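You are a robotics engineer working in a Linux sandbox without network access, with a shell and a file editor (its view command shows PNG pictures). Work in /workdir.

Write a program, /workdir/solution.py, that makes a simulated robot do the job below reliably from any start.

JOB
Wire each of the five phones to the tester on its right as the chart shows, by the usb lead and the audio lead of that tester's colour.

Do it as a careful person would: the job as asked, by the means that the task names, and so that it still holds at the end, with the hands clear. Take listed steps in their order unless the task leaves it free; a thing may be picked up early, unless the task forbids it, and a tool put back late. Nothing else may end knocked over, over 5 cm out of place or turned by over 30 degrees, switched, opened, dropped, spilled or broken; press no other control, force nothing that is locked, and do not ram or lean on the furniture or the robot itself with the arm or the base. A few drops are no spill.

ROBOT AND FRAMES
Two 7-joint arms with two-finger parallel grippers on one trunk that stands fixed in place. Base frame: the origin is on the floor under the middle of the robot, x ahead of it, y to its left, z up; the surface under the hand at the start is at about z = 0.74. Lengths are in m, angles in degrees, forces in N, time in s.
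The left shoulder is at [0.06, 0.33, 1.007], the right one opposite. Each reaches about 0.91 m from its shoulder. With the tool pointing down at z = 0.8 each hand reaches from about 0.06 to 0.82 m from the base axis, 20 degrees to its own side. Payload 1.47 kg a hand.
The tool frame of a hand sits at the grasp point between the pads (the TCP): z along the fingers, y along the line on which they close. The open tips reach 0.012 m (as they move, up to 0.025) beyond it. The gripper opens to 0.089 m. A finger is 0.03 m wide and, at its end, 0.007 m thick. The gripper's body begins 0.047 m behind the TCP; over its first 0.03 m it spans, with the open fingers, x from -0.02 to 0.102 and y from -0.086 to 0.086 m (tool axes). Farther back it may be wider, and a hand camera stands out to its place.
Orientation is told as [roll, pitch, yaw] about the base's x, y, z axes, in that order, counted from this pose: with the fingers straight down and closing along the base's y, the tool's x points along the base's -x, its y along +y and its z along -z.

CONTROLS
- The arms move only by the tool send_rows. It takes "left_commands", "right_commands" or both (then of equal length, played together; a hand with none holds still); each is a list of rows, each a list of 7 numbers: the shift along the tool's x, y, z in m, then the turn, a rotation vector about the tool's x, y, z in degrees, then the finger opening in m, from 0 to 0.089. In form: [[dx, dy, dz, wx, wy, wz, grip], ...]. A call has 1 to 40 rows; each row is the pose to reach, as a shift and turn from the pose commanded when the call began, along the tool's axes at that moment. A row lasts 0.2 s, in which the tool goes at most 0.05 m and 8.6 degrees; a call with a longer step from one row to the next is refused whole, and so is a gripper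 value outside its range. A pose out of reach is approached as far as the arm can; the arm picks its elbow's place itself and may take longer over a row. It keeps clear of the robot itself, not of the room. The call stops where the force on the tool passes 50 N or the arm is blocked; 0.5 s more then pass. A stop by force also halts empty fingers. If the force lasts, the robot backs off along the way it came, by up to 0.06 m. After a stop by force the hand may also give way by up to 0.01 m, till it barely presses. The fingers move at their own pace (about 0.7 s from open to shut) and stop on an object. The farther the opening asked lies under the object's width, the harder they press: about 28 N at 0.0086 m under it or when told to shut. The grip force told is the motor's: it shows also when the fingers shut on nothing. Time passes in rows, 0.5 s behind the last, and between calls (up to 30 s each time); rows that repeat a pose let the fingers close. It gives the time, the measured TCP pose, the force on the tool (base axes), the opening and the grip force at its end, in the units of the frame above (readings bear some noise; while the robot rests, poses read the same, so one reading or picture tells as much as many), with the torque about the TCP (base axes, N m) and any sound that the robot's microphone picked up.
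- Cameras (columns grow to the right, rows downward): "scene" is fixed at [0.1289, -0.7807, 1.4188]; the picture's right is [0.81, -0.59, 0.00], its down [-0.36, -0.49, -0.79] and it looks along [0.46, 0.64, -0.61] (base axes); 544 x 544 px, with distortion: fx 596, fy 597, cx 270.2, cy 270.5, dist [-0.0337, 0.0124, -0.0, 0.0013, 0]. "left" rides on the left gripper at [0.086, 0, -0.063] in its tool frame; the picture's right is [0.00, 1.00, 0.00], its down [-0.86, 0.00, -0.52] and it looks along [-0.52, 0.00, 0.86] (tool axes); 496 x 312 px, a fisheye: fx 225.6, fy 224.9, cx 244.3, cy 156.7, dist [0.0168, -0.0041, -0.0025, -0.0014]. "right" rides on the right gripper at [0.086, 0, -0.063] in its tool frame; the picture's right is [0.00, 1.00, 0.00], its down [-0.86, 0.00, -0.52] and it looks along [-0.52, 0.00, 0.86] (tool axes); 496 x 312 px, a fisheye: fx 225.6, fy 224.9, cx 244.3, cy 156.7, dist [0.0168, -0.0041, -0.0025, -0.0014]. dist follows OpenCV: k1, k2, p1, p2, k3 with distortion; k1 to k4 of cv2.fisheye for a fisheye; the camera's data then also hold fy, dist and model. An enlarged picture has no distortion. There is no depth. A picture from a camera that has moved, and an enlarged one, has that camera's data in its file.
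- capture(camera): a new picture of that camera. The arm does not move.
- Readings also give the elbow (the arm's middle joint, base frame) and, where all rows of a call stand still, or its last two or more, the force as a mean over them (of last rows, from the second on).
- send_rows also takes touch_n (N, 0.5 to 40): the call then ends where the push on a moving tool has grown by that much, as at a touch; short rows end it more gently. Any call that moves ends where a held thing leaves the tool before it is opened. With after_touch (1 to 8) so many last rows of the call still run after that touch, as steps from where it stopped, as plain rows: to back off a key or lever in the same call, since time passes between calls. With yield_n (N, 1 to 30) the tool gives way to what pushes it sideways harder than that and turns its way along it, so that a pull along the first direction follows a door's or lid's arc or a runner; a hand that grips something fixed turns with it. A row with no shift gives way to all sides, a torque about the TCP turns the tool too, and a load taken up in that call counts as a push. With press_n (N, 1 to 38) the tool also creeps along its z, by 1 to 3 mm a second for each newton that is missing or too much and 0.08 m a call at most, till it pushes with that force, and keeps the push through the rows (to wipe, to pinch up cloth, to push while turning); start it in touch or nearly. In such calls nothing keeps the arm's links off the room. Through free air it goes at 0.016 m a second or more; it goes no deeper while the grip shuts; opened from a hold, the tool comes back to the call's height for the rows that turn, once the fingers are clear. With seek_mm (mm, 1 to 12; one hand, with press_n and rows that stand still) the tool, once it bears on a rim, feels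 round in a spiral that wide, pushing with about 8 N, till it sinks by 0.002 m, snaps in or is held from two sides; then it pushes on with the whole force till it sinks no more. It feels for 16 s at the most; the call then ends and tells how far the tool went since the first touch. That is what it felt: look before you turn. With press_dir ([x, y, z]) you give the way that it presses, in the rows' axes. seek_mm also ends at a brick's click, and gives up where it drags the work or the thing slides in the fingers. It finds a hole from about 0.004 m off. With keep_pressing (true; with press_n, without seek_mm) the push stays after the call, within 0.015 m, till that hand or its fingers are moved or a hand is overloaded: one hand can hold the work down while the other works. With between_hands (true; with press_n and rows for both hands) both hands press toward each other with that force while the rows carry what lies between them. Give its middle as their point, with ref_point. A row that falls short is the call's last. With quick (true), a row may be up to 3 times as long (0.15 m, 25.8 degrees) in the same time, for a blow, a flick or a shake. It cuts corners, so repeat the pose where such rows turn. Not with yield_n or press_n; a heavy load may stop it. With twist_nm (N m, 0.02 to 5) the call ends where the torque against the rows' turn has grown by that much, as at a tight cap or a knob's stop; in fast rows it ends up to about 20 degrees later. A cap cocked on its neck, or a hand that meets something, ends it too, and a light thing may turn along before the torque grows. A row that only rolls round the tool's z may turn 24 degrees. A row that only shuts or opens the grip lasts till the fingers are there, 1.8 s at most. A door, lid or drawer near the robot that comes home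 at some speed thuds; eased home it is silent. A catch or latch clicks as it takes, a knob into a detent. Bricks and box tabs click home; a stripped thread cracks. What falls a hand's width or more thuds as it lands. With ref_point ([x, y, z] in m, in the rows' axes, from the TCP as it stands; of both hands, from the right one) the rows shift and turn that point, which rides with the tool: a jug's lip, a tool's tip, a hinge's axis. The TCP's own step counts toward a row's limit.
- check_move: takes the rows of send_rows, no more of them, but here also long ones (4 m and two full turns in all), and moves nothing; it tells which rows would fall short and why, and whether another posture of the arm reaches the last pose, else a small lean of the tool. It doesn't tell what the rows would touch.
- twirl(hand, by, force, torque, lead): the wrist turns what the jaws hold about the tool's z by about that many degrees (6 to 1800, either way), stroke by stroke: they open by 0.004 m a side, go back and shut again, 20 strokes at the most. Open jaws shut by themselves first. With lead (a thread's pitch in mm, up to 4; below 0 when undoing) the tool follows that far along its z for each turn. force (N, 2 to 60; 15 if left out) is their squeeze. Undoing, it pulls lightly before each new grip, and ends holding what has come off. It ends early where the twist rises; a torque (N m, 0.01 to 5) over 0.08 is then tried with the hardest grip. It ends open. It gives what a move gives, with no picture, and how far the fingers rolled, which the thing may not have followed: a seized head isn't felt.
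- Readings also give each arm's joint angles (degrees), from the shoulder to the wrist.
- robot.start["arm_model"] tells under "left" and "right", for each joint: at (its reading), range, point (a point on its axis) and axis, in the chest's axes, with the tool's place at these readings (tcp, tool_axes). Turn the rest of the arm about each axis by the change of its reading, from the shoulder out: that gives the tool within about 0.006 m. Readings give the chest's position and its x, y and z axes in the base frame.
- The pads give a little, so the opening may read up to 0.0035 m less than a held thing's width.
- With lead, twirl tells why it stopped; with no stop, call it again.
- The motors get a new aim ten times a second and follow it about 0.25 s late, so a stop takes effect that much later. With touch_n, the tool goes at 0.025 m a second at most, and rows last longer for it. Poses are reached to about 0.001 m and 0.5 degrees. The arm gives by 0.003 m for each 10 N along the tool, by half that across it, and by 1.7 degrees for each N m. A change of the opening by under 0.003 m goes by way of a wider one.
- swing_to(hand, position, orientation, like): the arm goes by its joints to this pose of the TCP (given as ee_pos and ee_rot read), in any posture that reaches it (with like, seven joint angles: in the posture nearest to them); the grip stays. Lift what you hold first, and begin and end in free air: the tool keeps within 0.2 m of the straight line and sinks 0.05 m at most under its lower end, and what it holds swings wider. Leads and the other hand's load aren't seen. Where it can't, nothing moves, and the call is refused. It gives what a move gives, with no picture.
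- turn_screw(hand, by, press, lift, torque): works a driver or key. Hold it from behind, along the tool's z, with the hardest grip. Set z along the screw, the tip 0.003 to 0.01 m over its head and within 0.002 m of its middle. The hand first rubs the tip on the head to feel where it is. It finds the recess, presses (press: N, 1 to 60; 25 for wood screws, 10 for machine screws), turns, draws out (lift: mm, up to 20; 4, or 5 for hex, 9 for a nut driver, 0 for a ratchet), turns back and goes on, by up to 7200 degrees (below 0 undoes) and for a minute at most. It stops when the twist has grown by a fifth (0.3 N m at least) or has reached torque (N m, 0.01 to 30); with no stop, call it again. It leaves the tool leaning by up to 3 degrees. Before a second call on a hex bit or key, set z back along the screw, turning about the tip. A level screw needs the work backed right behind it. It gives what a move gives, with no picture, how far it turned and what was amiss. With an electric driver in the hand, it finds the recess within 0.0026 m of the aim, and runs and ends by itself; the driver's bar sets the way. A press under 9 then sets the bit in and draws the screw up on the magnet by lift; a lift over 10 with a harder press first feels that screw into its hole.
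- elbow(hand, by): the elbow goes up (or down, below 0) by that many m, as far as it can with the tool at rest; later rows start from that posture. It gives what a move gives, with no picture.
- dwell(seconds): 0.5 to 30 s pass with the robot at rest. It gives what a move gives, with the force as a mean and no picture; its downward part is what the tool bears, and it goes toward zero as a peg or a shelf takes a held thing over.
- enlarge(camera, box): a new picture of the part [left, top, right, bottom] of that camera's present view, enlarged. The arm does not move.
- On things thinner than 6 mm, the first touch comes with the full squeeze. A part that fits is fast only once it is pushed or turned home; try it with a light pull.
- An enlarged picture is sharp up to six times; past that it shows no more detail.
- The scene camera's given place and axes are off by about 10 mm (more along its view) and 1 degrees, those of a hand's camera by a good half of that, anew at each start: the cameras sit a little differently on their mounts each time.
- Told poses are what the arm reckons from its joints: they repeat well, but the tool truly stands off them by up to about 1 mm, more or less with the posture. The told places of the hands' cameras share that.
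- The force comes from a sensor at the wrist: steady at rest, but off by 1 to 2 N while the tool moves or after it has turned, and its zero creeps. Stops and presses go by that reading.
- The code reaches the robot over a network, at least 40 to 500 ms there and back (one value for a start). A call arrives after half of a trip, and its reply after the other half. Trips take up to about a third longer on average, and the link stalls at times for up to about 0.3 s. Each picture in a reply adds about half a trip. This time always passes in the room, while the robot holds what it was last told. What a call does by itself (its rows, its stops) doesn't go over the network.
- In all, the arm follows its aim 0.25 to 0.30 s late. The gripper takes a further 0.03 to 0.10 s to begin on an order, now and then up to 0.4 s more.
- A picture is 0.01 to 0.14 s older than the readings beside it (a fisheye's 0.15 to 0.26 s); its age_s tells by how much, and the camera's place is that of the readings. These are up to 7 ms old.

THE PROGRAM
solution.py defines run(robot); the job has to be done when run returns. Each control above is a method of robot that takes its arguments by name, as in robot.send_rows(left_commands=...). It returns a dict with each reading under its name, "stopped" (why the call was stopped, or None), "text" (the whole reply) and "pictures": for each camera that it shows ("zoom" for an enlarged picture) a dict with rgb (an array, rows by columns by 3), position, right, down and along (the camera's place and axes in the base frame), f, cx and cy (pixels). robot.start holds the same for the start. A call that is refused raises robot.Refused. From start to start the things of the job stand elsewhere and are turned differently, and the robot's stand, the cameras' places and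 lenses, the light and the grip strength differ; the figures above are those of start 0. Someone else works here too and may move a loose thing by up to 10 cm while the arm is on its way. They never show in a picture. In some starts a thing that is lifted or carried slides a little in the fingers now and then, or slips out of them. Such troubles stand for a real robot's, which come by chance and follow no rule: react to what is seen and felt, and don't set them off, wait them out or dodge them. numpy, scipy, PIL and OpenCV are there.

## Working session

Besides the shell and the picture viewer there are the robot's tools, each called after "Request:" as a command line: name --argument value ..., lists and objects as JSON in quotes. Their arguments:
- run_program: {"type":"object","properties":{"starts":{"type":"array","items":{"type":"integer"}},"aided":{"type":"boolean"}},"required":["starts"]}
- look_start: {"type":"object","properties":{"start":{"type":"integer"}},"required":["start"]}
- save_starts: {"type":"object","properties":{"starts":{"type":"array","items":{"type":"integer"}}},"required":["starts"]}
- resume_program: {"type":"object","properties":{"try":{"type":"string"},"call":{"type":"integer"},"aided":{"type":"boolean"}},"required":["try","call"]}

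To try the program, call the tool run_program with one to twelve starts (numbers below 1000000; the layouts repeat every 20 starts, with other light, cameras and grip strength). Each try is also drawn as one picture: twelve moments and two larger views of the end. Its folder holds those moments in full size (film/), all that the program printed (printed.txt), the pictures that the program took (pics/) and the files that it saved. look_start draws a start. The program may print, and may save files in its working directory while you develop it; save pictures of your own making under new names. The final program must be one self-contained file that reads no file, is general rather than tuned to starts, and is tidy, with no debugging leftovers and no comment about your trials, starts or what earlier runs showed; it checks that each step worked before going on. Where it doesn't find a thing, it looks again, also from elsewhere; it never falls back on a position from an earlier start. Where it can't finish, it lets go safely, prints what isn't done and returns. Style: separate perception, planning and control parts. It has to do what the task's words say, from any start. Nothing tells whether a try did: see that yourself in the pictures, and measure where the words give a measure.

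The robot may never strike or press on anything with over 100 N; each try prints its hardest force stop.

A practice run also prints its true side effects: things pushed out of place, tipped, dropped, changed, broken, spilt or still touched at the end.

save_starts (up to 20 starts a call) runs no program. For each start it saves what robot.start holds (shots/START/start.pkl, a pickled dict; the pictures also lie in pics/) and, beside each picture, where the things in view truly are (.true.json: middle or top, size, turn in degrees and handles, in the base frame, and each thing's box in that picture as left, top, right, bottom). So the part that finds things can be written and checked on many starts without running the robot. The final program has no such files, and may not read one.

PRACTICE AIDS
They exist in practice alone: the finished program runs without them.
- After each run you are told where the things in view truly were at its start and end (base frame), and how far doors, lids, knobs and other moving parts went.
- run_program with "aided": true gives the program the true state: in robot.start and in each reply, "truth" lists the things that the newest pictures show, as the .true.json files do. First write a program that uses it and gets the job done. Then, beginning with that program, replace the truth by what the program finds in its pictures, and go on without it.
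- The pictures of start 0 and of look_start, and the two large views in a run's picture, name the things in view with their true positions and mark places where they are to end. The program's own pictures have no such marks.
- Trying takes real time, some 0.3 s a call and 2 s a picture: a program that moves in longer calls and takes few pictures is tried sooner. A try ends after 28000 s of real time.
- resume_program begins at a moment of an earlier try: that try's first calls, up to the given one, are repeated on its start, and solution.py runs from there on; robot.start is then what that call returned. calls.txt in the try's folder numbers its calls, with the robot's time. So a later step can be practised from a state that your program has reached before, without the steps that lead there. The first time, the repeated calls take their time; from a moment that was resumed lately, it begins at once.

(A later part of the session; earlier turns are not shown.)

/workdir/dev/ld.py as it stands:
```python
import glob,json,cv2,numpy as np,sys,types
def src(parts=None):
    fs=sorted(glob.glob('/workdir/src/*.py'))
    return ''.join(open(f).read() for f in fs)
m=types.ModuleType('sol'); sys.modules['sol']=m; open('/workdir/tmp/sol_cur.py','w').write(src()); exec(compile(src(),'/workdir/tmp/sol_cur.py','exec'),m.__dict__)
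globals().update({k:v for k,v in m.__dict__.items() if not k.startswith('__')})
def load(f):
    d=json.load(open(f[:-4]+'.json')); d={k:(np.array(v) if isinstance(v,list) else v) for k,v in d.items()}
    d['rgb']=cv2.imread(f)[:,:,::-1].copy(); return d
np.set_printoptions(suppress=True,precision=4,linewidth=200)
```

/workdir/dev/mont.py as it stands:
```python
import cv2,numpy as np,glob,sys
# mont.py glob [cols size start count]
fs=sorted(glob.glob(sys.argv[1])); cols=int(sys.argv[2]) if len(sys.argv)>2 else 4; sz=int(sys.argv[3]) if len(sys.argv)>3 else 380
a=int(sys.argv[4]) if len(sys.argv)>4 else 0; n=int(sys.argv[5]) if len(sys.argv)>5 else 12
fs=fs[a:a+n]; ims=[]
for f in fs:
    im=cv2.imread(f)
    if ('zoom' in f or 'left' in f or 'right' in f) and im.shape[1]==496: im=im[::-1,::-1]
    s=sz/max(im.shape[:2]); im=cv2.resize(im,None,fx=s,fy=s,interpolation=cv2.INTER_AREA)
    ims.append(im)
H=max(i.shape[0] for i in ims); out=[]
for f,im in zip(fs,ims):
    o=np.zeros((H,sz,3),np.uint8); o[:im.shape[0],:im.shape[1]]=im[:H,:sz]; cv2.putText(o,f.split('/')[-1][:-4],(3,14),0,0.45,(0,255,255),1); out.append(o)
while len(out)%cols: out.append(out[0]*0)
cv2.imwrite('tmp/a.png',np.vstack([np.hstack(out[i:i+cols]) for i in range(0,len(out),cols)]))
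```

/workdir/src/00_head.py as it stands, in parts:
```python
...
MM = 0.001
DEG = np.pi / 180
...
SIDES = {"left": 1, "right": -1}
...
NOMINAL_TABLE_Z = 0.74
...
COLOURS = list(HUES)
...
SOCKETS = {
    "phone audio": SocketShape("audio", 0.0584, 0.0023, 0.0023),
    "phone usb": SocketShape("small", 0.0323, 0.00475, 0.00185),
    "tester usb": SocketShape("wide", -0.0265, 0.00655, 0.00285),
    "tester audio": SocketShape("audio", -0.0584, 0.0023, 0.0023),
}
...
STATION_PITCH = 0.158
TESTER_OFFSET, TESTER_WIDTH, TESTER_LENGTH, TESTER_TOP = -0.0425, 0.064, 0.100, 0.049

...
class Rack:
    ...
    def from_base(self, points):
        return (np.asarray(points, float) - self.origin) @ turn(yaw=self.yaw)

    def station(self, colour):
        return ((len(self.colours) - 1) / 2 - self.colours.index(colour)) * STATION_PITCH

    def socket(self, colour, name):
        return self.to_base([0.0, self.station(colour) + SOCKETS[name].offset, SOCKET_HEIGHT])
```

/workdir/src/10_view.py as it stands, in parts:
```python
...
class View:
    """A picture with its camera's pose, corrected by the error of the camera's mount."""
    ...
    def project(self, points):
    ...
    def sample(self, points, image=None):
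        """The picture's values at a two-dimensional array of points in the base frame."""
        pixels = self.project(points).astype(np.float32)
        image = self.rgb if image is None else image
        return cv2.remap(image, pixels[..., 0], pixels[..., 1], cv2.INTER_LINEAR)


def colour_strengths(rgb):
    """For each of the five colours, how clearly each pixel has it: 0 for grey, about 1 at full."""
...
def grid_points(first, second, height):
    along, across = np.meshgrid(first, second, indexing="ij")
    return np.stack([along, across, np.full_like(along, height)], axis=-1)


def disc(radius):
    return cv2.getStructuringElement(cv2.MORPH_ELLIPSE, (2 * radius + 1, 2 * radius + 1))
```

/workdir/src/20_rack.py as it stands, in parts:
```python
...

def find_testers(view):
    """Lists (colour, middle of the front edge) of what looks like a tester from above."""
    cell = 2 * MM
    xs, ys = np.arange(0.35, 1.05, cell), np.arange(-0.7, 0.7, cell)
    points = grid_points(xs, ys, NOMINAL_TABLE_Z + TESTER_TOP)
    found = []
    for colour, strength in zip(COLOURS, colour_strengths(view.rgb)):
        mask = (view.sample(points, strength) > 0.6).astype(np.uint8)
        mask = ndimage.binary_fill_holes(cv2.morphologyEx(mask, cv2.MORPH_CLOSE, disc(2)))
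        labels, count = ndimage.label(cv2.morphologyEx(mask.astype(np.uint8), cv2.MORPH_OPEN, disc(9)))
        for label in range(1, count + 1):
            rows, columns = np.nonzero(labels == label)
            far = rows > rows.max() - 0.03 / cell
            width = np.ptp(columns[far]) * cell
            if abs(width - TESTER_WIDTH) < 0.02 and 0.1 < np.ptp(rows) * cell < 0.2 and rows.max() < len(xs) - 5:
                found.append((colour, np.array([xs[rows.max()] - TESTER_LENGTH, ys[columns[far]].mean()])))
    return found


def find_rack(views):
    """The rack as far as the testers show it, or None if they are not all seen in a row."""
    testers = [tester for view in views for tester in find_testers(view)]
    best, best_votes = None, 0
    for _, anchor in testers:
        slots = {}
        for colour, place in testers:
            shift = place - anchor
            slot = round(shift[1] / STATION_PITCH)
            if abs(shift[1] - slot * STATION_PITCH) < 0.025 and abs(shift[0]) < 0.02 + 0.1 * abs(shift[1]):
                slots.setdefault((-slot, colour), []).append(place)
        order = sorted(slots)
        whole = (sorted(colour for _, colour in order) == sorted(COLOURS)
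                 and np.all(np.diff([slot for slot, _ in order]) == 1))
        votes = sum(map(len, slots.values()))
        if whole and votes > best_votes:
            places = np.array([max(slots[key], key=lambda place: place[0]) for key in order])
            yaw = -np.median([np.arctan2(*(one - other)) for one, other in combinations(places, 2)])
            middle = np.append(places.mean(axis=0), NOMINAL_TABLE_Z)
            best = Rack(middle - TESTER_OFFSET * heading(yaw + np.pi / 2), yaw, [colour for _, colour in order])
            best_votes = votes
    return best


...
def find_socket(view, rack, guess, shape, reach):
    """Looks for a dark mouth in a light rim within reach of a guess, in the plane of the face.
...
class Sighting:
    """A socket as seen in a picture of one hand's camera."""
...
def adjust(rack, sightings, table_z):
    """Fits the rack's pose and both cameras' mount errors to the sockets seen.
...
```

View /workdir/tmp/a.png

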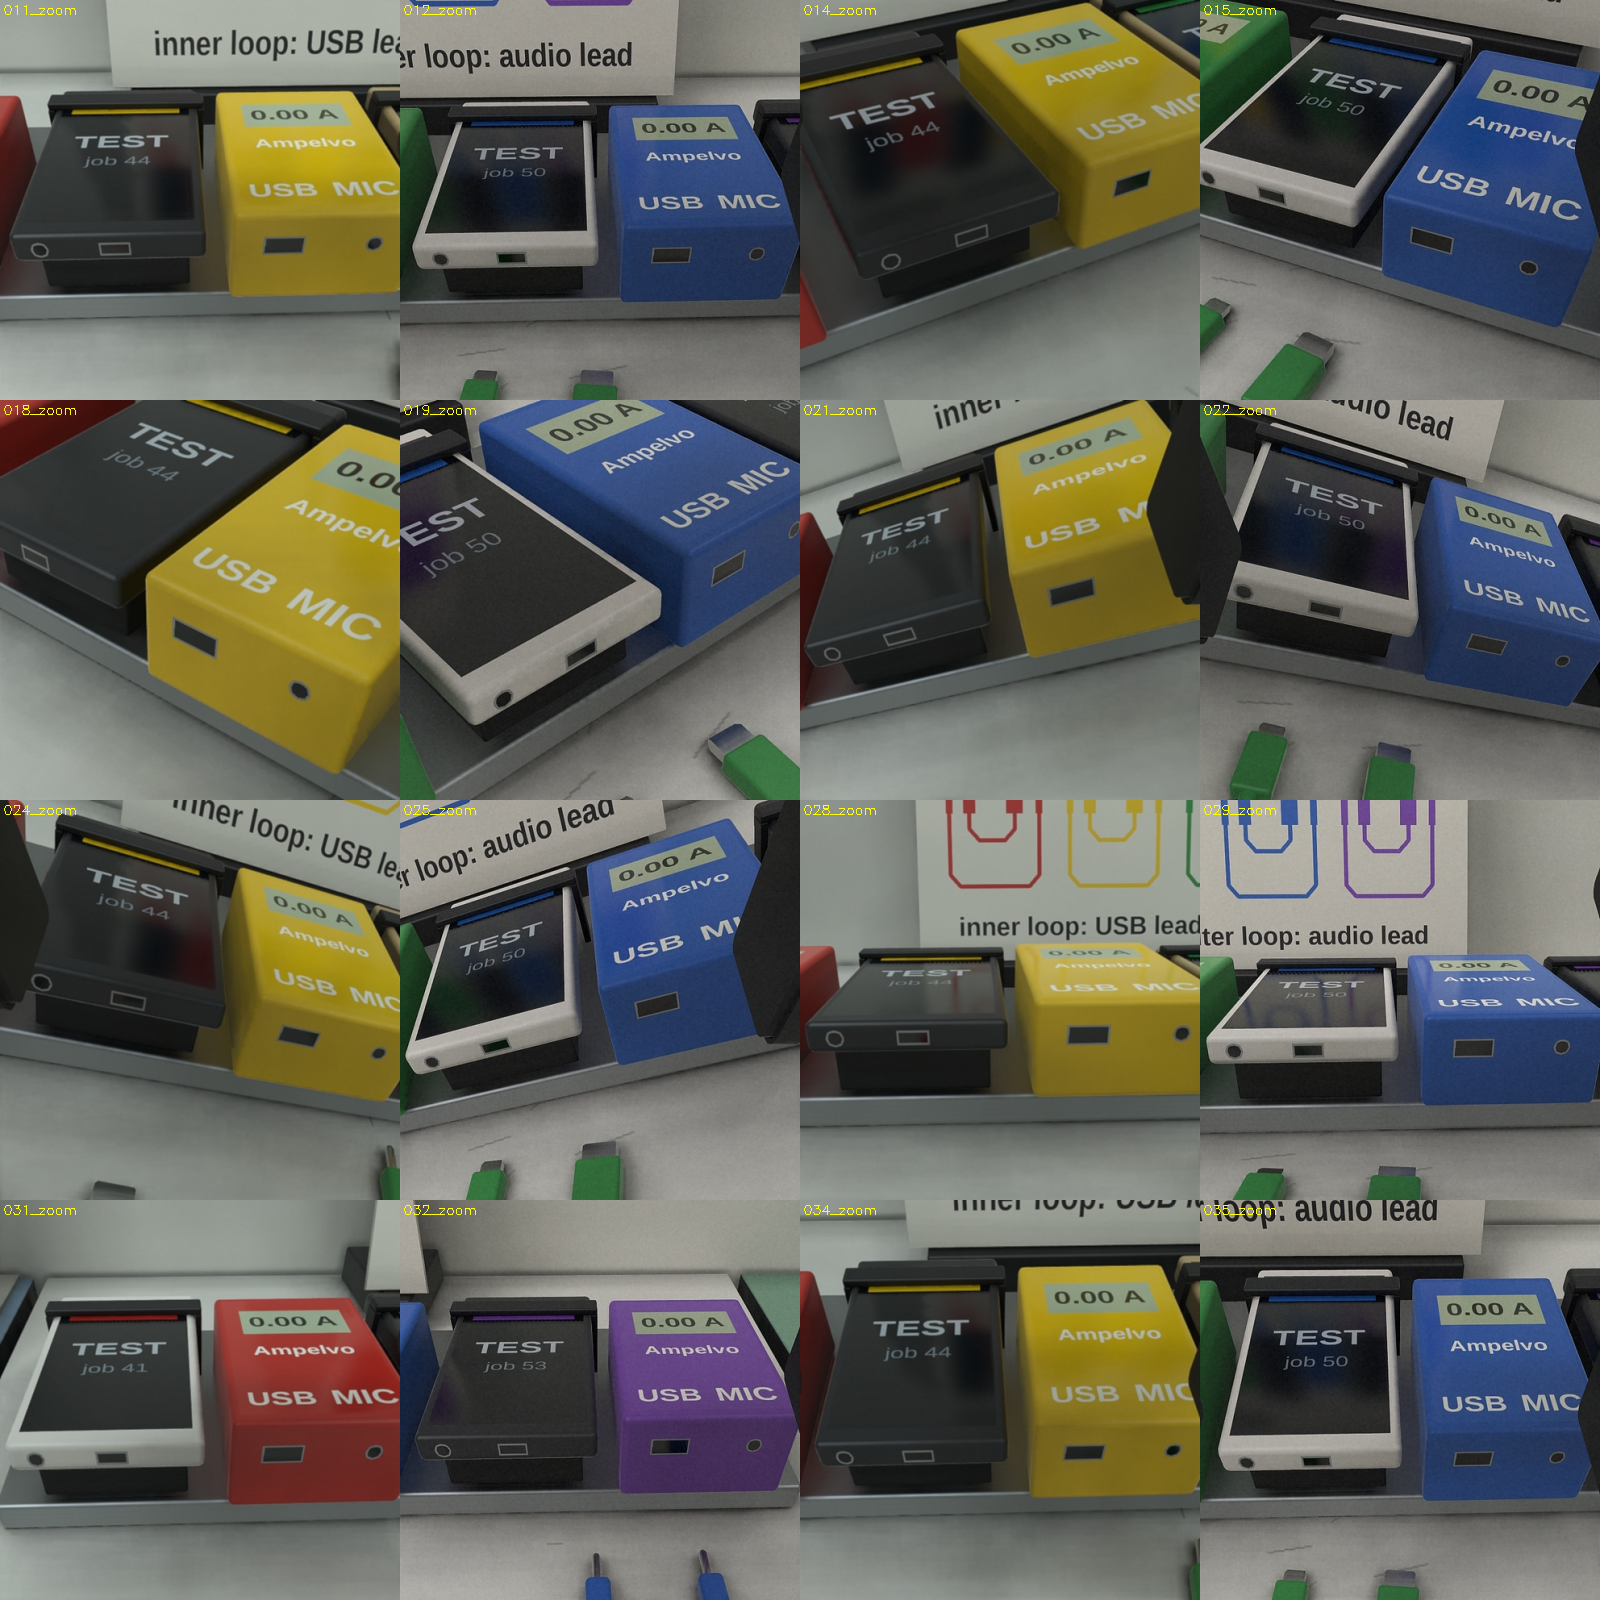

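```bash
cd /workdir && cat > dev/t_cal.py <<'E'
import sys; sys.path.insert(0,'dev')
from ld import *
import pickle,time
for st in (2,7,19):
    D=pickle.load(open(f'runs/009_start{st}/data.pkl','rb'))
    rack=find_rack([View(p) for p in D['first']]); print(st,rack)
    racks={s:rack for s in SIDES}; mounts={s:np.zeros(6) for s in SIDES}
    for reach in (0.016,0.005,0.003):
        S=[]; t=time.time()
        for side,i,pic in D['cal']:
            v=View(pic,mounts[side]); r=racks[side]; c=r.colours[i]; row=[]
            for n,sh in SOCKETS.items():
                g=r.socket(c,n); f=find_socket(v,r,g,sh,reach)
                if f is not None:
                    S.append(Sighting(side,pic,c,n,v.project(f[0]))); row.append('%5.1f %5.1f (%.2f)'%(*(r.from_base(f[0])-r.from_base(g))[1:]*1000,f[1]))
                else: row.append('        --        ')
            if st==2 or reach==0.003: print(side[0],i,' | '.join(row))
        racks,mounts=adjust(rack,S,{s:0.74 for s in SIDES})
        print(len(S),time.time()-t); 
        for s in SIDES: print(racks[s].origin,racks[s].yaw/DEG,mounts[s][:3]*1000,mounts[s][3:]/DEG)
    pickle.dump((racks,mounts),open(f'tmp/cal{st}.pkl','wb'))
E
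python3 dev/t_cal.py
```

```text
2 Rack(origin=array([ 0.7196, -0.0384,  0.74  ]), yaw=np.float64(-0.027262026919149276), colours=['red', 'yellow', 'green', 'blue', 'purple'])
l 1   4.9  -6.8 (0.66) |   0.5  -6.1 (0.36) |  -6.9  -4.4 (0.33) | -10.3  -3.5 (0.59)
r 3   5.7 -12.4 (0.55) |   3.1 -11.9 (0.48) |  -3.0 -10.7 (0.40) |  -5.4 -10.2 (0.51)
l 1  -7.8 -12.7 (0.56) | -11.8 -11.8 (0.36) |         --         |   6.9  -8.5 (0.25)
r 3  14.8 -14.9 (0.53) |  10.0 -14.3 (0.44) |   3.5 -13.1 (0.38) |  -0.7 -12.4 (0.61)
l 1   5.0 -15.8 (0.24) |         --         |  14.7 -13.0 (0.32) |   7.0 -11.5 (0.56)
r 3  -7.8 -15.9 (0.68) | -10.6 -15.0 (0.45) | -15.3 -12.6 (0.41) |         --        
l 1   6.8  -7.4 (0.56) |   3.3  -6.7 (0.34) |  -6.9  -5.0 (0.36) |         --        
r 3   1.8 -12.9 (0.49) |  -0.6 -12.2 (0.40) |  -6.2 -11.0 (0.38) |  -8.4 -10.4 (0.54)
l 1   4.0  -9.0 (0.71) |   0.2  -8.1 (0.38) |  -8.0  -6.0 (0.34) | -11.0  -4.8 (0.59)
r 3   9.0 -10.5 (0.62) |   5.3 -10.0 (0.60) |  -0.1  -9.1 (0.38) |         --        
l 1   4.2  -1.6 (0.53) |  -0.4  -1.2 (0.37) |  -8.1  -0.1 (0.35) | -11.8   0.5 (0.64)
r 3   5.3  -7.4 (0.63) |   2.8  -7.2 (0.50) |  -2.7  -6.6 (0.44) |  -4.9  -6.2 (0.56)
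l 0   7.7 -11.1 (0.49) |   3.9 -10.3 (0.36) |  -7.9  -8.5 (0.30) | -11.7  -7.6 (0.61)
r 4   3.6  -8.3 (0.59) |   1.6  -7.8 (0.42) |  -2.3  -6.8 (0.67) |  -3.8  -6.2 (0.55)
l 1   4.6 -11.6 (0.59) |   0.5 -10.8 (0.37) |  -8.1  -8.8 (0.37) | -11.7  -7.7 (0.82)
r 3   4.3 -14.4 (0.59) |   1.9 -13.7 (0.50) |  -4.7 -12.4 (0.41) |  -7.2 -11.6 (0.61)
59 3.6723427772521973
[ 0.7011 -0.0415  0.7395] 0.05593170459931316 [ 0.014  -9.904   4.6513] [-0.9246  0.0074  0.5087]
[ 0.7013 -0.0414  0.7399] 0.05593170459931316 [-1.821   1.3626  0.4715] [ 0.0678 -0.2612 -0.1186]
l 1   0.1   1.2 (0.68) |   0.2   1.1 (0.62) |   0.1   0.9 (0.75) |   0.1   0.9 (0.75)
r 3   0.3  -0.6 (0.84) |   0.4  -0.5 (0.86) |   0.3  -0.4 (0.82) |   0.4  -0.4 (0.71)
l 1  -0.4  -1.0 (0.68) |  -0.4  -1.0 (0.63) |  -0.9  -0.7 (0.83) |         --        
r 3         --         |  -0.3   0.6 (0.84) |  -0.2   0.5 (0.86) |  -0.1   0.4 (0.79)
l 1         --         |   0.0   1.1 (0.46) |   0.1   0.2 (0.79) |   0.1  -0.1 (0.81)
r 3  -0.6  -0.3 (0.93) |  -0.4  -0.1 (0.84) |  -0.2   0.4 (0.69) |         --        
l 1   0.1   0.5 (0.62) |   0.2   0.2 (0.63) |  -0.3  -0.2 (0.78) |         --        
r 3  -0.3  -0.6 (0.77) |  -0.1  -0.4 (0.80) |  -0.2  -0.3 (0.75) |  -0.1  -0.2 (0.72)
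l 1   0.6  -0.8 (0.77) |   0.6  -0.7 (0.68) |   0.4  -0.2 (0.76) |   0.6   0.0 (0.73)
r 3   0.7   0.2 (0.87) |   0.8   0.2 (0.91) |   0.8   0.2 (0.83) |         --        
l 1  -0.6  -0.1 (0.64) |  -0.4  -0.2 (0.66) |  -0.5  -0.3 (0.80) |  -0.4  -0.4 (0.79)
r 3   0.6  -0.6 (0.88) |   0.6  -0.5 (0.86) |   0.2  -0.4 (0.81) |   0.1  -0.4 (0.75)
l 0   0.8   0.6 (0.80) |   1.0   0.5 (0.74) |   0.9   0.3 (0.74) |   0.9   0.2 (0.72)
r 4  -0.1   0.1 (0.75) |   0.1   0.2 (0.72) |   0.0   0.3 (0.87) |   0.1   0.3 (0.73)
l 1  -0.5   0.2 (0.62) |  -0.5   0.1 (0.64) |  -0.9  -0.2 (0.79) |  -1.1  -0.3 (0.86)
r 3  -1.4   0.3 (0.87) |  -1.2   0.4 (0.88) |  -0.9   0.4 (0.83) |  -0.8   0.4 (0.75)
58 3.1842687129974365
[ 0.7008 -0.041   0.7395] 0.06814350972588966 [ 1.0788 -5.906   3.9953] [ 0.4434 -0.1768  0.452 ]
[ 0.7013 -0.0415  0.74  ] 0.06814350972588966 [-0.8879  1.4821  0.5222] [ 0.065  -0.5331 -0.0293]
l 1  -0.2   1.0 (0.71) |   0.1   1.0 (0.64) |   0.2   0.8 (0.76) |   0.3   0.8 (0.76)
r 3   0.3  -0.5 (0.84) |   0.4  -0.5 (0.87) |   0.4  -0.4 (0.81) |   0.4  -0.4 (0.71)
l 1  -0.4  -0.4 (0.70) |  -0.3  -0.6 (0.67) |  -0.4  -0.9 (0.84) |         --        
r 3         --         |  -0.4   0.7 (0.84) |  -0.1   0.5 (0.87) |   0.0   0.4 (0.80)
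l 1         --         |  -0.2   0.1 (0.48) |   0.0   0.2 (0.82) |   0.1   0.3 (0.82)
r 3  -0.5  -0.2 (0.92) |  -0.3   0.0 (0.84) |  -0.3   0.3 (0.71) |         --        
l 1   0.1   0.2 (0.65) |   0.2   0.2 (0.67) |  -0.1   0.2 (0.79) |         --        
r 3  -0.3  -0.5 (0.77) |  -0.1  -0.4 (0.78) |  -0.1  -0.2 (0.74) |  -0.1  -0.1 (0.72)
l 1   0.2  -0.8 (0.77) |   0.5  -0.8 (0.70) |   0.4  -0.6 (0.78) |   0.4  -0.5 (0.74)
r 3   0.5   0.3 (0.87) |   0.8   0.3 (0.92) |   0.8   0.2 (0.82) |         --        
l 1  -0.7  -0.2 (0.64) |  -0.5  -0.3 (0.68) |  -0.5  -0.4 (0.80) |  -0.4  -0.4 (0.80)
r 3   0.5  -0.5 (0.87) |   0.6  -0.5 (0.87) |   0.3  -0.4 (0.81) |   0.1  -0.5 (0.76)
l 0   0.6   0.6 (0.80) |   0.9   0.6 (0.76) |   1.1   0.3 (0.75) |   1.2   0.3 (0.74)
r 4  -0.2   0.2 (0.75) |   0.1   0.2 (0.70) |   0.1   0.3 (0.87) |   0.0   0.3 (0.74)
l 1  -0.8   0.1 (0.66) |  -0.6  -0.1 (0.66) |  -0.8  -0.3 (0.81) |  -0.8  -0.3 (0.87)
r 3  -1.5   0.4 (0.87) |  -1.2   0.4 (0.88) |  -0.9   0.4 (0.84) |  -0.8   0.4 (0.77)
58 3.0751001834869385
[ 0.7008 -0.041   0.7395] 0.06931830613672821 [ 1.0455 -5.9437  4.0064] [ 0.4295 -0.1684  0.4506]
[ 0.7013 -0.0415  0.74  ] 0.06931830613672821 [-0.8768  1.4792  0.5258] [ 0.0626 -0.5378 -0.0306]
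7 Rack(origin=array([ 0.6668, -0.0902,  0.74  ]), yaw=np.float64(-0.009330282770996007), colours=['red', 'yellow', 'green', 'blue', 'purple'])
48 3.2117760181427
[ 0.651  -0.0916  0.7401] -0.02615863546929523 [ 8.567   0.0632 -1.7226] [ 0.0351  0.1398 -0.0658]
[ 0.6513 -0.0929  0.7398] -0.02615863546929523 [-3.6096 -2.6106  3.0882] [0.3953 0.4373 0.0695]
57 3.4618570804595947
[ 0.6508 -0.0915  0.7401] -0.030210808813839272 [ 8.6009 -0.0754 -1.7672] [ 0.006   0.1897 -0.183 ]
[ 0.6513 -0.0929  0.7399] -0.030210808813839272 [-3.6673 -2.6151  3.0684] [0.3983 0.4582 0.0665]
l 1  -0.7  -0.4 (0.82) |  -0.5  -0.5 (0.82) |  -0.6  -0.6 (0.80) |  -0.5  -0.6 (0.77)
r 3  -0.0   0.1 (0.82) |   0.0   0.1 (0.79) |  -0.1   0.1 (0.79) |   0.0   0.0 (0.75)
l 1  -0.1  -0.0 (0.71) |   0.1  -0.1 (0.72) |   0.2  -0.1 (0.79) |         --        
r 3   0.7  -0.3 (0.86) |   0.6  -0.3 (0.82) |   0.3  -0.2 (0.87) |   0.3  -0.2 (0.80)
l 1   0.1   0.1 (0.60) |   0.3   0.1 (0.65) |   0.2   0.2 (0.84) |   0.2   0.4 (0.83)
r 3   0.3   0.1 (0.86) |   0.5   0.2 (0.80) |   0.7   0.3 (0.68) |         --        
l 1   0.6   0.8 (0.78) |   0.8   0.7 (0.77) |   0.6   0.7 (0.84) |         --        
r 3  -0.1  -0.0 (0.55) |   0.2  -0.0 (0.82) |   0.1  -0.1 (0.74) |   0.3  -0.2 (0.66)
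l 1         --         |   0.1   0.4 (0.78) |   0.2   0.3 (0.78) |         --        
r 3  -0.1  -0.4 (0.87) |  -0.1  -0.4 (0.82) |  -0.3  -0.6 (0.84) |         --        
l 1  -0.4  -0.4 (0.74) |  -0.2  -0.4 (0.73) |  -0.2  -0.5 (0.87) |         --        
r 3  -0.2   0.1 (0.85) |  -0.1   0.2 (0.80) |  -0.2   0.2 (0.83) |   0.0   0.2 (0.75)
l 0   0.4   0.2 (0.85) |   0.5   0.1 (0.83) |   0.4   0.0 (0.81) |   0.3  -0.1 (0.86)
r 4  -0.5   0.0 (0.75) |  -0.4   0.1 (0.72) |  -0.5   0.1 (0.78) |  -0.3   0.1 (0.71)
l 1  -0.4  -0.1 (0.76) |  -0.3  -0.1 (0.83) |  -0.4  -0.0 (0.85) |  -0.4   0.1 (0.80)
r 3  -0.1   0.3 (0.86) |  -0.0   0.2 (0.82) |  -0.2   0.1 (0.81) |  -0.1  -0.0 (0.76)
57 3.1301000118255615
[ 0.6508 -0.0915  0.7401] -0.030050584405591267 [ 8.5774 -0.1123 -1.7662] [-0.0052  0.1929 -0.1862]
[ 0.6513 -0.0929  0.7399] -0.030050584405591267 [-3.6673 -2.6175  3.0657] [0.398  0.4585 0.0665]
19 Rack(origin=array([ 0.7075, -0.0472,  0.74  ]), yaw=np.float64(0.012740339049963944), colours=['red', 'yellow', 'green', 'blue', 'purple'])
61 2.732607126235962
[ 0.7004 -0.0423  0.7398] -1.608553797183346e-06 [2.8699 0.6999 0.6727] [-0.3115 -0.3981 -0.0182]
[ 0.7007 -0.042   0.7399] -1.608553797183346e-06 [3.3376 2.9828 9.7308] [0.2844 0.2015 0.5096]
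61 2.4855756759643555
[ 0.7004 -0.0423  0.7398] 0.012440095889128566 [2.8871 0.7023 0.6689] [-0.3113 -0.4023 -0.0234]
[ 0.701  -0.0419  0.7399] 0.012440095889128566 [2.8375 3.1654 9.8917] [0.2814 0.3498 0.4712]
l 1  -0.0   0.0 (0.66) |   0.1   0.0 (0.66) |   0.0   0.1 (0.76) |   0.1   0.2 (0.69)
r 3   0.0   0.3 (0.83) |   0.2   0.3 (0.83) |   0.1   0.3 (0.89) |   0.2   0.3 (0.87)
l 1  -0.4  -0.1 (0.82) |  -0.3  -0.1 (0.73) |  -0.3  -0.0 (0.83) |  -0.2   0.1 (0.69)
r 3  -0.0   0.0 (0.86) |   0.1   0.1 (0.83) |  -0.0   0.1 (0.86) |  -0.0   0.1 (0.82)
l 1  -0.0  -0.4 (0.50) |   0.1  -0.4 (0.59) |  -0.1  -0.2 (0.82) |  -0.2  -0.0 (0.79)
r 3  -0.0  -0.1 (0.82) |   0.1  -0.1 (0.82) |   0.1  -0.1 (0.70) |   0.1  -0.2 (0.57)
l 1  -0.2  -0.4 (0.63) |  -0.0  -0.4 (0.70) |  -0.3  -0.3 (0.87) |  -0.2  -0.1 (0.80)
r 3         --         |   0.1  -0.2 (0.83) |   0.0  -0.3 (0.79) |   0.0  -0.3 (0.77)
l 1         --         |   0.1  -0.0 (0.71) |   0.0   0.1 (0.76) |   0.1   0.2 (0.72)
r 3  -0.1  -0.1 (0.88) |   0.0  -0.1 (0.85) |  -0.1  -0.0 (0.89) |  -0.1  -0.0 (0.85)
l 1   0.5  -0.1 (0.66) |   0.7  -0.1 (0.68) |   0.7   0.0 (0.84) |   0.8   0.1 (0.76)
r 3  -0.2  -0.0 (0.88) |   0.0   0.0 (0.86) |  -0.0   0.0 (0.84) |  -0.0   0.0 (0.78)
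l 0   0.0   0.3 (0.81) |   0.2   0.3 (0.81) |   0.2   0.4 (0.71) |   0.3   0.4 (0.63)
r 4  -0.1   0.1 (0.83) |   0.0   0.1 (0.75) |  -0.1   0.1 (0.87) |  -0.1   0.1 (0.75)
l 1  -0.1  -0.1 (0.65) |   0.0  -0.1 (0.65) |  -0.1  -0.0 (0.78) |  -0.0   0.1 (0.76)
r 3  -0.1  -0.1 (0.85) |   0.1  -0.1 (0.83) |  -0.0  -0.1 (0.89) |  -0.0  -0.1 (0.86)
62 2.3723971843719482
[ 0.7004 -0.0423  0.7398] 0.012380759369076531 [2.8898 0.7037 0.6687] [-0.311  -0.4022 -0.0233]
[ 0.701  -0.0419  0.7399] 0.012380759369076531 [2.9626 2.9784 9.9369] [0.2178 0.3185 0.4736]
```

```bash
cd /workdir && ls runs/009_start11/pics && python3 dev/mont.py 'runs/009_start11/pics/00[23]*.png' 2 700 0 2 && cat > dev/t.py <<'E'
import sys; sys.path.insert(0,'dev')
from ld import *
for f in sorted(glob.glob('runs/009_start11/pics/00*[lr]*.png')):
    print(f,[(c,p.round(3)) for c,p in find_testers(View(load(f)))])
E
python3 dev/t.py
```

```text
000_left.json
000_left.png
000_right.json
000_right.png
000_scene.json
000_scene.png
002_left.json
002_left.png
003_right.json
003_right.png
runs/009_start11/pics/000_left.png [('red', array([0.562, 0.227])), ('yellow', array([0.562, 0.068]))]
runs/009_start11/pics/000_right.png [('green', array([ 0.56 , -0.085])), ('blue', array([ 0.562, -0.243])), ('purple', array([ 0.562, -0.398]))]
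runs/009_start11/pics/002_left.png [('red', array([0.564, 0.227]))]
runs/009_start11/pics/003_right.png [('green', array([ 0.558, -0.087])), ('blue', array([ 0.56 , -0.243])), ('purple', array([ 0.558, -0.4  ]))]
```

View /workdir/tmp/a.png

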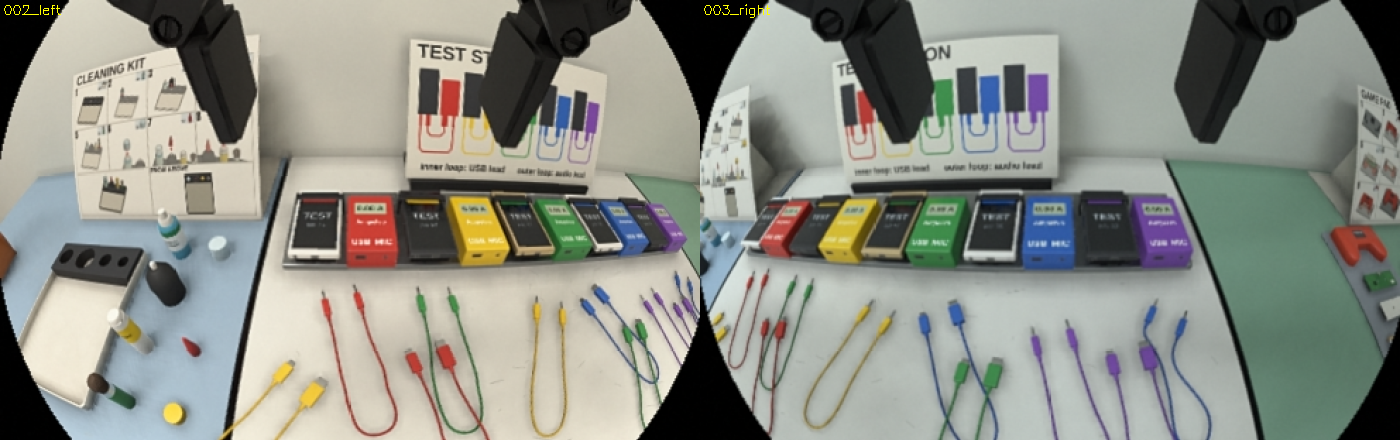

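```bash
cd /workdir && python3 - <<'E'
s=open('src/20_rack.py').read()
a=s.index('def find_testers'); b=s.index('def find_rack')
s=s[:a]+'''def find_testers(view):
    """Lists (colour, middle of the front edge) of what looks like a tester's top: a patch of its
    colour and size that ends sharply at the far end and on the side away from the camera."""
    cell = 2 * MM
    xs, ys = np.arange(0.3, 1.05, cell), np.arange(-0.7, 0.7, cell)
    points = grid_points(xs, ys, NOMINAL_TABLE_Z + TESTER_TOP)
    length, width, band = round(TESTER_LENGTH / cell), round(TESTER_WIDTH / cell), 4
    found = []
    for colour, strength in zip(COLOURS, colour_strengths(view.rgb)):
        top = cv2.morphologyEx(view.sample(points, strength), cv2.MORPH_CLOSE, disc(2))
        beyond = np.roll(cv2.blur(top, (width, band)), -(length + band) // 2, axis=0)
        strip = cv2.blur(top, (band, length))
        beside = np.minimum(*(np.roll(strip, way * (width + band) // 2, axis=1) for way in (-1, 1)))
        score = cv2.blur(top, (width, length)) - 0.4 * (beyond + beside)
        for row, column in np.argwhere((score > 0.55) & (score == ndimage.maximum_filter(score, 41))):
            found.append((colour, np.array([xs[row] - TESTER_LENGTH / 2, ys[column]])))
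    return found


'''+s[b:]
open('src/20_rack.py','w').write(s)
E
cat > dev/t.py <<'E'
import sys; sys.path.insert(0,'dev')
from ld import *
import pickle
for st in (2,7,19,11):
    racks,mounts=pickle.load(open(f'tmp/cal{st}.pkl','rb')) if st!=11 else (None,{s:np.zeros(6) for s in SIDES})
    V=[View(load(f'runs/009_start{st}/pics/{n}_{s}.png'),mounts[s]) for n,s in (('002','left'),('003','right'))]
    for v in V: print([(c[:2],(racks['left'].from_base([*p,0])[:2]-[0,racks['left'].station(c)+TESTER_OFFSET] if racks else p).round(3).tolist()) for c,p in find_testers(v)])
    print(find_rack(V))
for st in range(20):
    r=find_rack([View(load(f'shots/{st}/pics/000_{s}.png')) for s in SIDES]); print(st,r and (r.origin,round(r.yaw/DEG,1),''.join(c[0] for c in r.colours)))
E
python3 dev/t.py
```

```text
[('re', [-0.034, -0.004]), ('ye', [-0.035, 0.022]), ('ye', [0.013, -0.015]), ('gr', [0.011, 0.021]), ('bl', [-0.001, 0.033]), ('pu', [-0.005, 0.045])]
[('re', [0.013, -0.035]), ('ye', [0.025, 0.007]), ('gr', [-0.023, -0.0]), ('gr', [0.023, -0.001]), ('bl', [-0.023, 0.006]), ('pu', [-0.023, -0.002])]
Rack(origin=array([ 0.6947, -0.0399,  0.74  ]), yaw=np.float64(-0.006023804927092997), colours=['red', 'yellow', 'green', 'blue', 'purple'])
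[('re', [-0.029, 0.012]), ('ye', [0.017, 0.022]), ('gr', [0.013, 0.022]), ('bl', [0.005, 0.036])]
[('re', [0.009, -0.028]), ('ye', [0.019, 0.01]), ('gr', [0.017, 0.006]), ('bl', [-0.029, 0.01]), ('pu', [-0.031, 0.022])]
Rack(origin=array([ 0.6485, -0.0743,  0.74  ]), yaw=np.float64(-0.030291731511081395), colours=['red', 'yellow', 'green', 'blue', 'purple'])
[('re', [-0.032, -0.003]), ('ye', [-0.028, 0.023]), ('ye', [0.018, -0.015]), ('gr', [0.014, 0.021]), ('bl', [0.004, 0.031])]
[('re', [0.006, -0.033]), ('ye', [0.008, -0.031]), ('gr', [-0.028, 0.003]), ('gr', [0.016, 0.001]), ('bl', [-0.028, 0.007]), ('pu', [-0.03, 0.001])]
Rack(origin=array([ 0.6894, -0.0443,  0.74  ]), yaw=np.float64(-0.013139046635556003), colours=['red', 'yellow', 'green', 'blue', 'purple'])
[('re', [0.53, 0.234]), ('re', [0.998, 0.014]), ('ye', [0.53, 0.088]), ('gr', [0.568, -0.07]), ('bl', [0.564, -0.216]), ('bl', [0.998, -0.332]), ('pu', [0.56, -0.362]), ('pu', [0.998, -0.46])]
[('re', [0.566, 0.206]), ('re', [0.998, 0.256]), ('ye', [0.57, 0.086]), ('gr', [0.528, -0.078]), ('gr', [0.998, 0.024]), ('bl', [0.526, -0.234]), ('bl', [0.998, -0.092]), ('pu', [0.526, -0.386]), ('pu', [0.998, -0.208])]
Rack(origin=array([ 0.5437, -0.0275,  0.74  ]), yaw=np.float64(-0.0032257616964843183), colours=['red', 'yellow', 'green', 'blue', 'purple'])
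0 (array([ 0.5894, -0.0451,  0.74  ]), np.float64(0.3), 'rygbp')
1 None
2 (array([ 0.6994, -0.0311,  0.74  ]), np.float64(2.5), 'rygbp')
3 (array([ 0.5599, -0.1347,  0.74  ]), np.float64(-0.9), 'rygbp')
4 (array([ 0.6015, -0.0396,  0.74  ]), np.float64(4.5), 'rygbp')
5 None
6 (array([ 0.5858, -0.0336,  0.74  ]), np.float64(3.5), 'rygbp')
7 (array([ 0.6438, -0.0812,  0.74  ]), np.float64(3.0), 'rygbp')
8 (array([0.6985, 0.0168, 0.74  ]), np.float64(4.2), 'rygbp')
9 (array([ 0.5938, -0.0131,  0.74  ]), np.float64(-0.3), 'rygbp')
10 (array([ 0.6512, -0.0207,  0.74  ]), np.float64(1.1), 'rygbp')
11 (array([ 0.5585, -0.0319,  0.74  ]), np.float64(-0.1), 'rygbp')
12 (array([0.6866, 0.0105, 0.74  ]), np.float64(-2.4), 'rygbp')
13 None
14 None
15 None
16 (array([ 0.5491, -0.086 ,  0.74  ]), np.float64(3.4), 'rygbp')
17 (array([ 0.6072, -0.0332,  0.74  ]), np.float64(4.4), 'rygbp')
18 (array([ 0.5907, -0.0288,  0.74  ]), np.float64(3.3), 'rygbp')
19 None
```

```bash
cd /workdir && sed -i 's/cv2.MORPH_CLOSE, disc(2))$/cv2.MORPH_CLOSE, disc(7))/; s/ - 0.4 \* (beyond + beside)/ - beyond - beside/; s/score > 0.55/score > 0.45/' src/20_rack.py && python3 dev/t.py
```

```text
[('re', [0.006, -0.007]), ('ye', [0.015, -0.015]), ('gr', [0.015, -0.001]), ('bl', [0.007, -0.007]), ('pu', [-0.003, 0.047])]
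[('re', [0.017, -0.037]), ('ye', [0.025, 0.009]), ('gr', [0.025, 0.001]), ('bl', [0.027, -0.007]), ('pu', [0.021, -0.005])]
Rack(origin=array([ 0.7237, -0.0483,  0.74  ]), yaw=np.float64(0.006345295710019339), colours=['red', 'yellow', 'green', 'blue', 'purple'])
[('re', [0.013, 0.012]), ('re', [0.347, -0.15]), ('ye', [0.019, -0.016]), ('gr', [0.017, 0.002]), ('bl', [0.011, -0.004]), ('pu', [0.005, 0.052])]
[('re', [0.013, -0.028]), ('ye', [0.019, 0.014]), ('gr', [0.017, -0.01]), ('bl', [0.015, -0.002]), ('pu', [0.013, 0.0])]
Rack(origin=array([ 0.6669, -0.0923,  0.74  ]), yaw=np.float64(-0.012461502428253564), colours=['red', 'yellow', 'green', 'blue', 'purple'])
[('re', [0.004, -0.005]), ('ye', [0.018, -0.017]), ('gr', [0.018, -0.001]), ('bl', [0.01, -0.007]), ('pu', [0.008, 0.009])]
[('re', [0.008, -0.035]), ('ye', [0.01, -0.033]), ('ye', [0.02, 0.011]), ('gr', [0.018, 0.003]), ('bl', [0.018, -0.003]), ('pu', [0.012, -0.001])]
Rack(origin=array([ 0.7145, -0.0423,  0.74  ]), yaw=np.float64(-0.003030265929155206), colours=['red', 'yellow', 'green', 'blue', 'purple'])
[('re', [0.572, 0.224]), ('re', [0.886, 0.084]), ('re', [0.998, 0.014]), ('ye', [0.57, 0.05]), ('gr', [0.568, -0.09]), ('bl', [0.568, -0.252]), ('bl', [0.998, -0.33]), ('pu', [0.56, -0.394]), ('pu', [0.998, -0.464])]
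[('re', [0.568, 0.204]), ('re', [0.998, 0.252]), ('ye', [0.57, 0.09]), ('gr', [0.568, -0.1]), ('gr', [0.998, 0.024]), ('bl', [0.568, -0.248]), ('bl', [0.946, -0.096]), ('pu', [0.568, -0.406]), ('pu', [0.97, -0.21])]
Rack(origin=array([ 0.5695, -0.0523,  0.74  ]), yaw=np.float64(-0.006485770388322021), colours=['red', 'yellow', 'green', 'blue', 'purple'])
0 (array([ 0.6131, -0.0563,  0.74  ]), np.float64(0.2), 'rygbp')
1 (array([ 0.6759, -0.0439,  0.74  ]), np.float64(-0.5), 'rygbp')
2 (array([ 0.7308, -0.0463,  0.74  ]), np.float64(-0.0), 'rygbp')
3 (array([ 0.5706, -0.1515,  0.74  ]), np.float64(-0.8), 'rygbp')
4 (array([ 0.6237, -0.0499,  0.74  ]), np.float64(-0.2), 'rygbp')
5 (array([0.7244, 0.0029, 0.74  ]), np.float64(-0.0), 'rygbp')
6 (array([ 0.6153, -0.0527,  0.74  ]), np.float64(-0.1), 'rygbp')
7 (array([ 0.6725, -0.0947,  0.74  ]), np.float64(-0.6), 'rygbp')
8 None
9 (array([ 0.6267, -0.0547,  0.74  ]), np.float64(0.2), 'rygbp')
10 (array([ 0.668 , -0.0399,  0.74  ]), np.float64(-0.6), 'rygbp')
11 (array([ 0.568 , -0.0511,  0.74  ]), np.float64(-0.0), 'rygbp')
12 (array([ 0.7174, -0.0143,  0.74  ]), np.float64(-0.3), 'rygbp')
13 None
14 (array([ 0.6728, -0.1347,  0.74  ]), np.float64(-0.6), 'rygbp')
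15 (array([ 0.6587, -0.0563,  0.74  ]), np.float64(-0.4), 'rygbp')
16 (array([ 0.5676, -0.0927,  0.74  ]), np.float64(-0.5), 'rygbp')
17 (array([ 0.6335, -0.0435,  0.74  ]), np.float64(-0.4), 'rygbp')
18 (array([ 0.6215, -0.0471,  0.74  ]), np.float64(-0.9), 'rygbp')
19 (array([ 0.7167, -0.0531,  0.74  ]), np.float64(1.2), 'rygbp')
```

```bash
cd /workdir && python3 - <<'E'
s=open('src/20_rack.py').read()
s=s.replace('''        beside = np.minimum(*(np.roll(strip, way * (width + band) // 2, axis=1) for way in (-1, 1)))
''','''        beside = np.where(ys > view.position[1], *(np.roll(strip, way * (width + band) // 2, axis=1) for way in (-1, 1)))
''')
s=s.replace("places = np.array([max(slots[key], key=lambda place: place[0]) for key in order])","places = np.array([np.median(slots[key], axis=0) for key in order])")
open('src/20_rack.py','w').write(s)
E
sed -i 's/-0.0425, 0.064, 0.100, 0.049/-0.0425, 0.064, 0.115, 0.049/' src/00_head.py; python3 dev/t.py
```

```text
[('re', [-0.01, -0.006]), ('ye', [-0.0, -0.017]), ('gr', [-0.0, -0.001]), ('bl', [-0.009, -0.007]), ('pu', [-0.019, 0.014])]
[('re', [0.006, 0.009]), ('ye', [0.01, 0.009]), ('gr', [0.01, 0.001]), ('bl', [0.011, -0.011]), ('pu', [0.005, -0.005])]
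Rack(origin=array([ 0.7016, -0.0421,  0.74  ]), yaw=np.float64(-0.00785236853082888), colours=['red', 'yellow', 'green', 'blue', 'purple'])
[('re', [-0.002, -0.006]), ('re', [0.34, -0.184]), ('ye', [0.008, -0.016]), ('gr', [0.002, 0.002]), ('bl', [-0.004, -0.004]), ('pu', [-0.01, 0.014])]
[('re', [0.002, 0.016]), ('ye', [0.004, 0.012]), ('gr', [0.002, 0.006]), ('bl', [-0.0, -0.002]), ('pu', [-0.002, -0.0])]
Rack(origin=array([ 0.6516, -0.0893,  0.74  ]), yaw=np.float64(-0.024734457181618066), colours=['red', 'yellow', 'green', 'blue', 'purple'])
[('re', [-0.012, -0.005]), ('ye', [0.002, -0.017]), ('gr', [0.002, -0.001]), ('bl', [-0.004, -0.007]), ('pu', [-0.008, 0.009])]
[('re', [-0.002, 0.011]), ('ye', [0.006, 0.011]), ('gr', [0.002, 0.003]), ('bl', [0.002, -0.005]), ('pu', [-0.004, 0.001])]
Rack(origin=array([ 0.6995, -0.0425,  0.74  ]), yaw=np.float64(-0.014329490369492198), colours=['red', 'yellow', 'green', 'blue', 'purple'])
[('re', [0.557, 0.224]), ('re', [0.991, 0.008]), ('ye', [0.559, 0.05]), ('gr', [0.553, -0.09]), ('bl', [0.553, -0.252]), ('bl', [0.989, -0.346]), ('pu', [0.547, -0.394]), ('pu', [0.991, -0.462])]
[('re', [0.557, 0.25]), ('re', [0.991, 0.27]), ('ye', [0.555, 0.088]), ('gr', [0.553, -0.078]), ('gr', [0.991, 0.028]), ('bl', [0.555, -0.25]), ('bl', [0.991, -0.092]), ('pu', [0.553, -0.406]), ('pu', [0.987, -0.208])]
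Rack(origin=array([ 0.5541, -0.0433,  0.74  ]), yaw=np.float64(-0.010240977181694057), colours=['red', 'yellow', 'green', 'blue', 'purple'])
0 (array([ 0.5974, -0.0495,  0.74  ]), np.float64(-0.2), 'rygbp')
1 None
2 (array([ 0.7132, -0.0417,  0.74  ]), np.float64(-0.7), 'rygbp')
3 (array([ 0.554 , -0.1483,  0.74  ]), np.float64(-1.0), 'rygbp')
4 (array([ 0.6011, -0.0413,  0.74  ]), np.float64(-0.0), 'rygbp')
5 (array([0.7092, 0.0119, 0.74  ]), np.float64(-0.1), 'rygbp')
6 (array([ 0.5992, -0.0455,  0.74  ]), np.float64(-0.4), 'rygbp')
7 (array([ 0.6516, -0.0865,  0.74  ]), np.float64(-1.4), 'rygbp')
8 (array([ 0.704 , -0.0019,  0.74  ]), np.float64(0.4), 'rygbp')
9 (array([ 0.6006, -0.0309,  0.74  ]), np.float64(-0.2), 'rygbp')
10 None
11 (array([ 0.5524, -0.0417,  0.74  ]), np.float64(-0.4), 'rygbp')
12 (array([ 0.6935, -0.0215,  0.74  ]), np.float64(2.1), 'rygbp')
13 None
14 (array([ 0.6581, -0.1381,  0.74  ]), np.float64(-0.6), 'rygbp')
15 (array([ 0.6408, -0.0475,  0.74  ]), np.float64(-0.1), 'rygbp')
16 (array([ 0.5506, -0.0965,  0.74  ]), np.float64(-0.5), 'rygbp')
17 (array([ 0.6069, -0.0481,  0.74  ]), np.float64(0.6), 'rygbp')
18 (array([ 0.6063, -0.0409,  0.74  ]), np.float64(-1.1), 'rygbp')
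19 (array([ 0.6994, -0.0445,  0.74  ]), np.float64(0.1), 'rygbp')
```

```bash
cd /workdir && python3 - <<'E'
import json,glob,pickle
t=json.load(open('shots/2/pics/000_left.true.json'))
for x in (t if isinstance(t,list) else t['things'] if 'things' in t else t)[:8]: print(x)
D=pickle.load(open('runs/009_start2/data.pkl','rb'))
for s,p in D['survey']+[(a,c) for a,b,c in D['cal'][:1]]: print(s,p['rgb'].shape,{k:v for k,v in p.items() if k not in('rgb','right','down')})
s=pickle.load(open('shots/2/start.pkl','rb'))
print([ (j['range']) for j in s['arm_model']['left']['joints']] if 'joints' in s['arm_model']['left'] else s['arm_model']['left'])
E
```

```text
{'name': 'red charging lead', 'centre': [0.534, 0.177, 0.742], 'corners': [[0.467, 0.167, 0.742], [0.608, 0.149, 0.744], [0.615, 0.19, 0.744], [0.472, 0.197, 0.742]], 'top_z': 0.744, 'box': [232, 111, 263, 186]}
{'name': 'red small usb plug', 'centre': [0.634, 0.188, 0.744], 'size': [0.012, 0.008, 0.038], 'yaw': -96.0, 'tilt': 90, 'foot_top_z': [0.74, 0.747], 'box': [248, 186, 256, 201]}
{'name': 'red wide usb plug', 'centre': [0.629, 0.147, 0.744], 'size': [0.016, 0.008, 0.044], 'yaw': -96.0, 'tilt': 90, 'foot_top_z': [0.74, 0.748], 'box': [226, 183, 235, 201]}
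{'name': 'red audio lead', 'centre': [0.463, 0.251, 0.742], 'corners': [[0.396, 0.248, 0.742], [0.537, 0.216, 0.744], [0.544, 0.257, 0.744], [0.401, 0.277, 0.742]], 'top_z': 0.744, 'box': [266, 68, 315, 155]}
{'name': 'red audio plug', 'centre': [0.566, 0.253, 0.744], 'size': [0.01, 0.008, 0.046], 'yaw': -100.0, 'tilt': 90, 'foot_top_z': [0.74, 0.748], 'box': [284, 154, 292, 176]}
{'name': 'red audio plug', 'centre': [0.558, 0.212, 0.744], 'size': [0.01, 0.008, 0.046], 'yaw': -100.0, 'tilt': 90, 'foot_top_z': [0.74, 0.748], 'box': [262, 152, 270, 172]}
{'name': 'yellow charging lead', 'centre': [0.525, 0.353, 0.742], 'corners': [[0.462, 0.357, 0.742], [0.59, 0.308, 0.744], [0.606, 0.346, 0.744], [0.475, 0.389, 0.742]], 'top_z': 0.744, 'box': [313, 109, 365, 181]}
{'name': 'yellow small usb plug', 'centre': [0.624, 0.34, 0.744], 'size': [0.012, 0.008, 0.038], 'yaw': -109.0, 'tilt': 90, 'foot_top_z': [0.74, 0.747], 'box': [320, 181, 331, 195]}
left (496, 496, 3) {'position': array([0.5267, 0.2173, 1.1296]), 'along': array([ 0.2801, -0.0092, -0.9599]), 'f': 480.4, 'cx': 386.2, 'cy': 403.8, 'age_s': 0.163}
left (496, 496, 3) {'position': array([0.5265, 0.2171, 1.1298]), 'along': array([ 0.2807, -0.0094, -0.9597]), 'f': 464.5, 'cx': 57.1, 'cy': 406.8, 'age_s': 0.187}
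right (496, 496, 3) {'position': array([ 0.5145, -0.2828,  1.1304]), 'along': array([ 0.2757, -0.0082, -0.9612]), 'f': 470.3, 'cx': 57.9, 'cy': 403.6, 'age_s': 0.178}
right (496, 496, 3) {'position': array([ 0.5143, -0.2828,  1.1304]), 'along': array([ 0.2758, -0.0083, -0.9611]), 'f': 481.6, 'cx': 386.3, 'cy': 401.0, 'age_s': 0.168}
left (496, 496, 3) {'position': array([0.5533, 0.1244, 0.8839]), 'along': array([ 0.6568, -0.0214, -0.7538]), 'f': 620.3, 'cx': 247.1, 'cy': 18.8, 'age_s': 0.161}
{'at': [39.29, -15.78, -14.51, 122.05, -4.07, 73.26, -153.47], 'range': [[-175.0, 175.0], [-116.0, 118.0], [-175.0, 175.0], [-3.0, 181.0], [-175.0, 175.0], [-95.0, 178.0], [-175.0, 175.0]], 'point': [[0.06, 0.33, 0.0], [0.06, 0.33, 0.0], [-0.0017, 0.3804, 0.282], [0.0445, 0.3597, 0.2958], [0.3605, 0.2084, 0.2713], [0.3605, 0.2084, 0.2713], [0.4286, 0.1745, 0.1744]], 'axis': [[0.0, 0.0, -1.0], [0.6332, 0.774, 0.0], [0.2104, -0.1722, -0.9623], [0.4264, 0.9019, -0.0681], [-0.8573, 0.427, 0.2876], [0.4458, 0.8951, -0.0001], [-0.0004, 0.0004, 1.0]], 'slides': [False, False, False, False, False, False, False], 'tcp': [0.4286, 0.1744, 0.0246], 'tool_axes': [[-1.0, -0.0008, -0.0004], [-0.0008, 1.0, -0.0004], [0.0004, -0.0004, -1.0]]}
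```

```bash
cd /workdir && for r in 004 005 006 007 008; do echo $r $(ls runs/${r}_start0/pics/*zoom.png | wc -l); done; python3 dev/mont.py 'runs/005_start0/pics/*zoom.png' 4 390 0 12
```

```text
004 11
005 13
006 15
007 20
008 24
```

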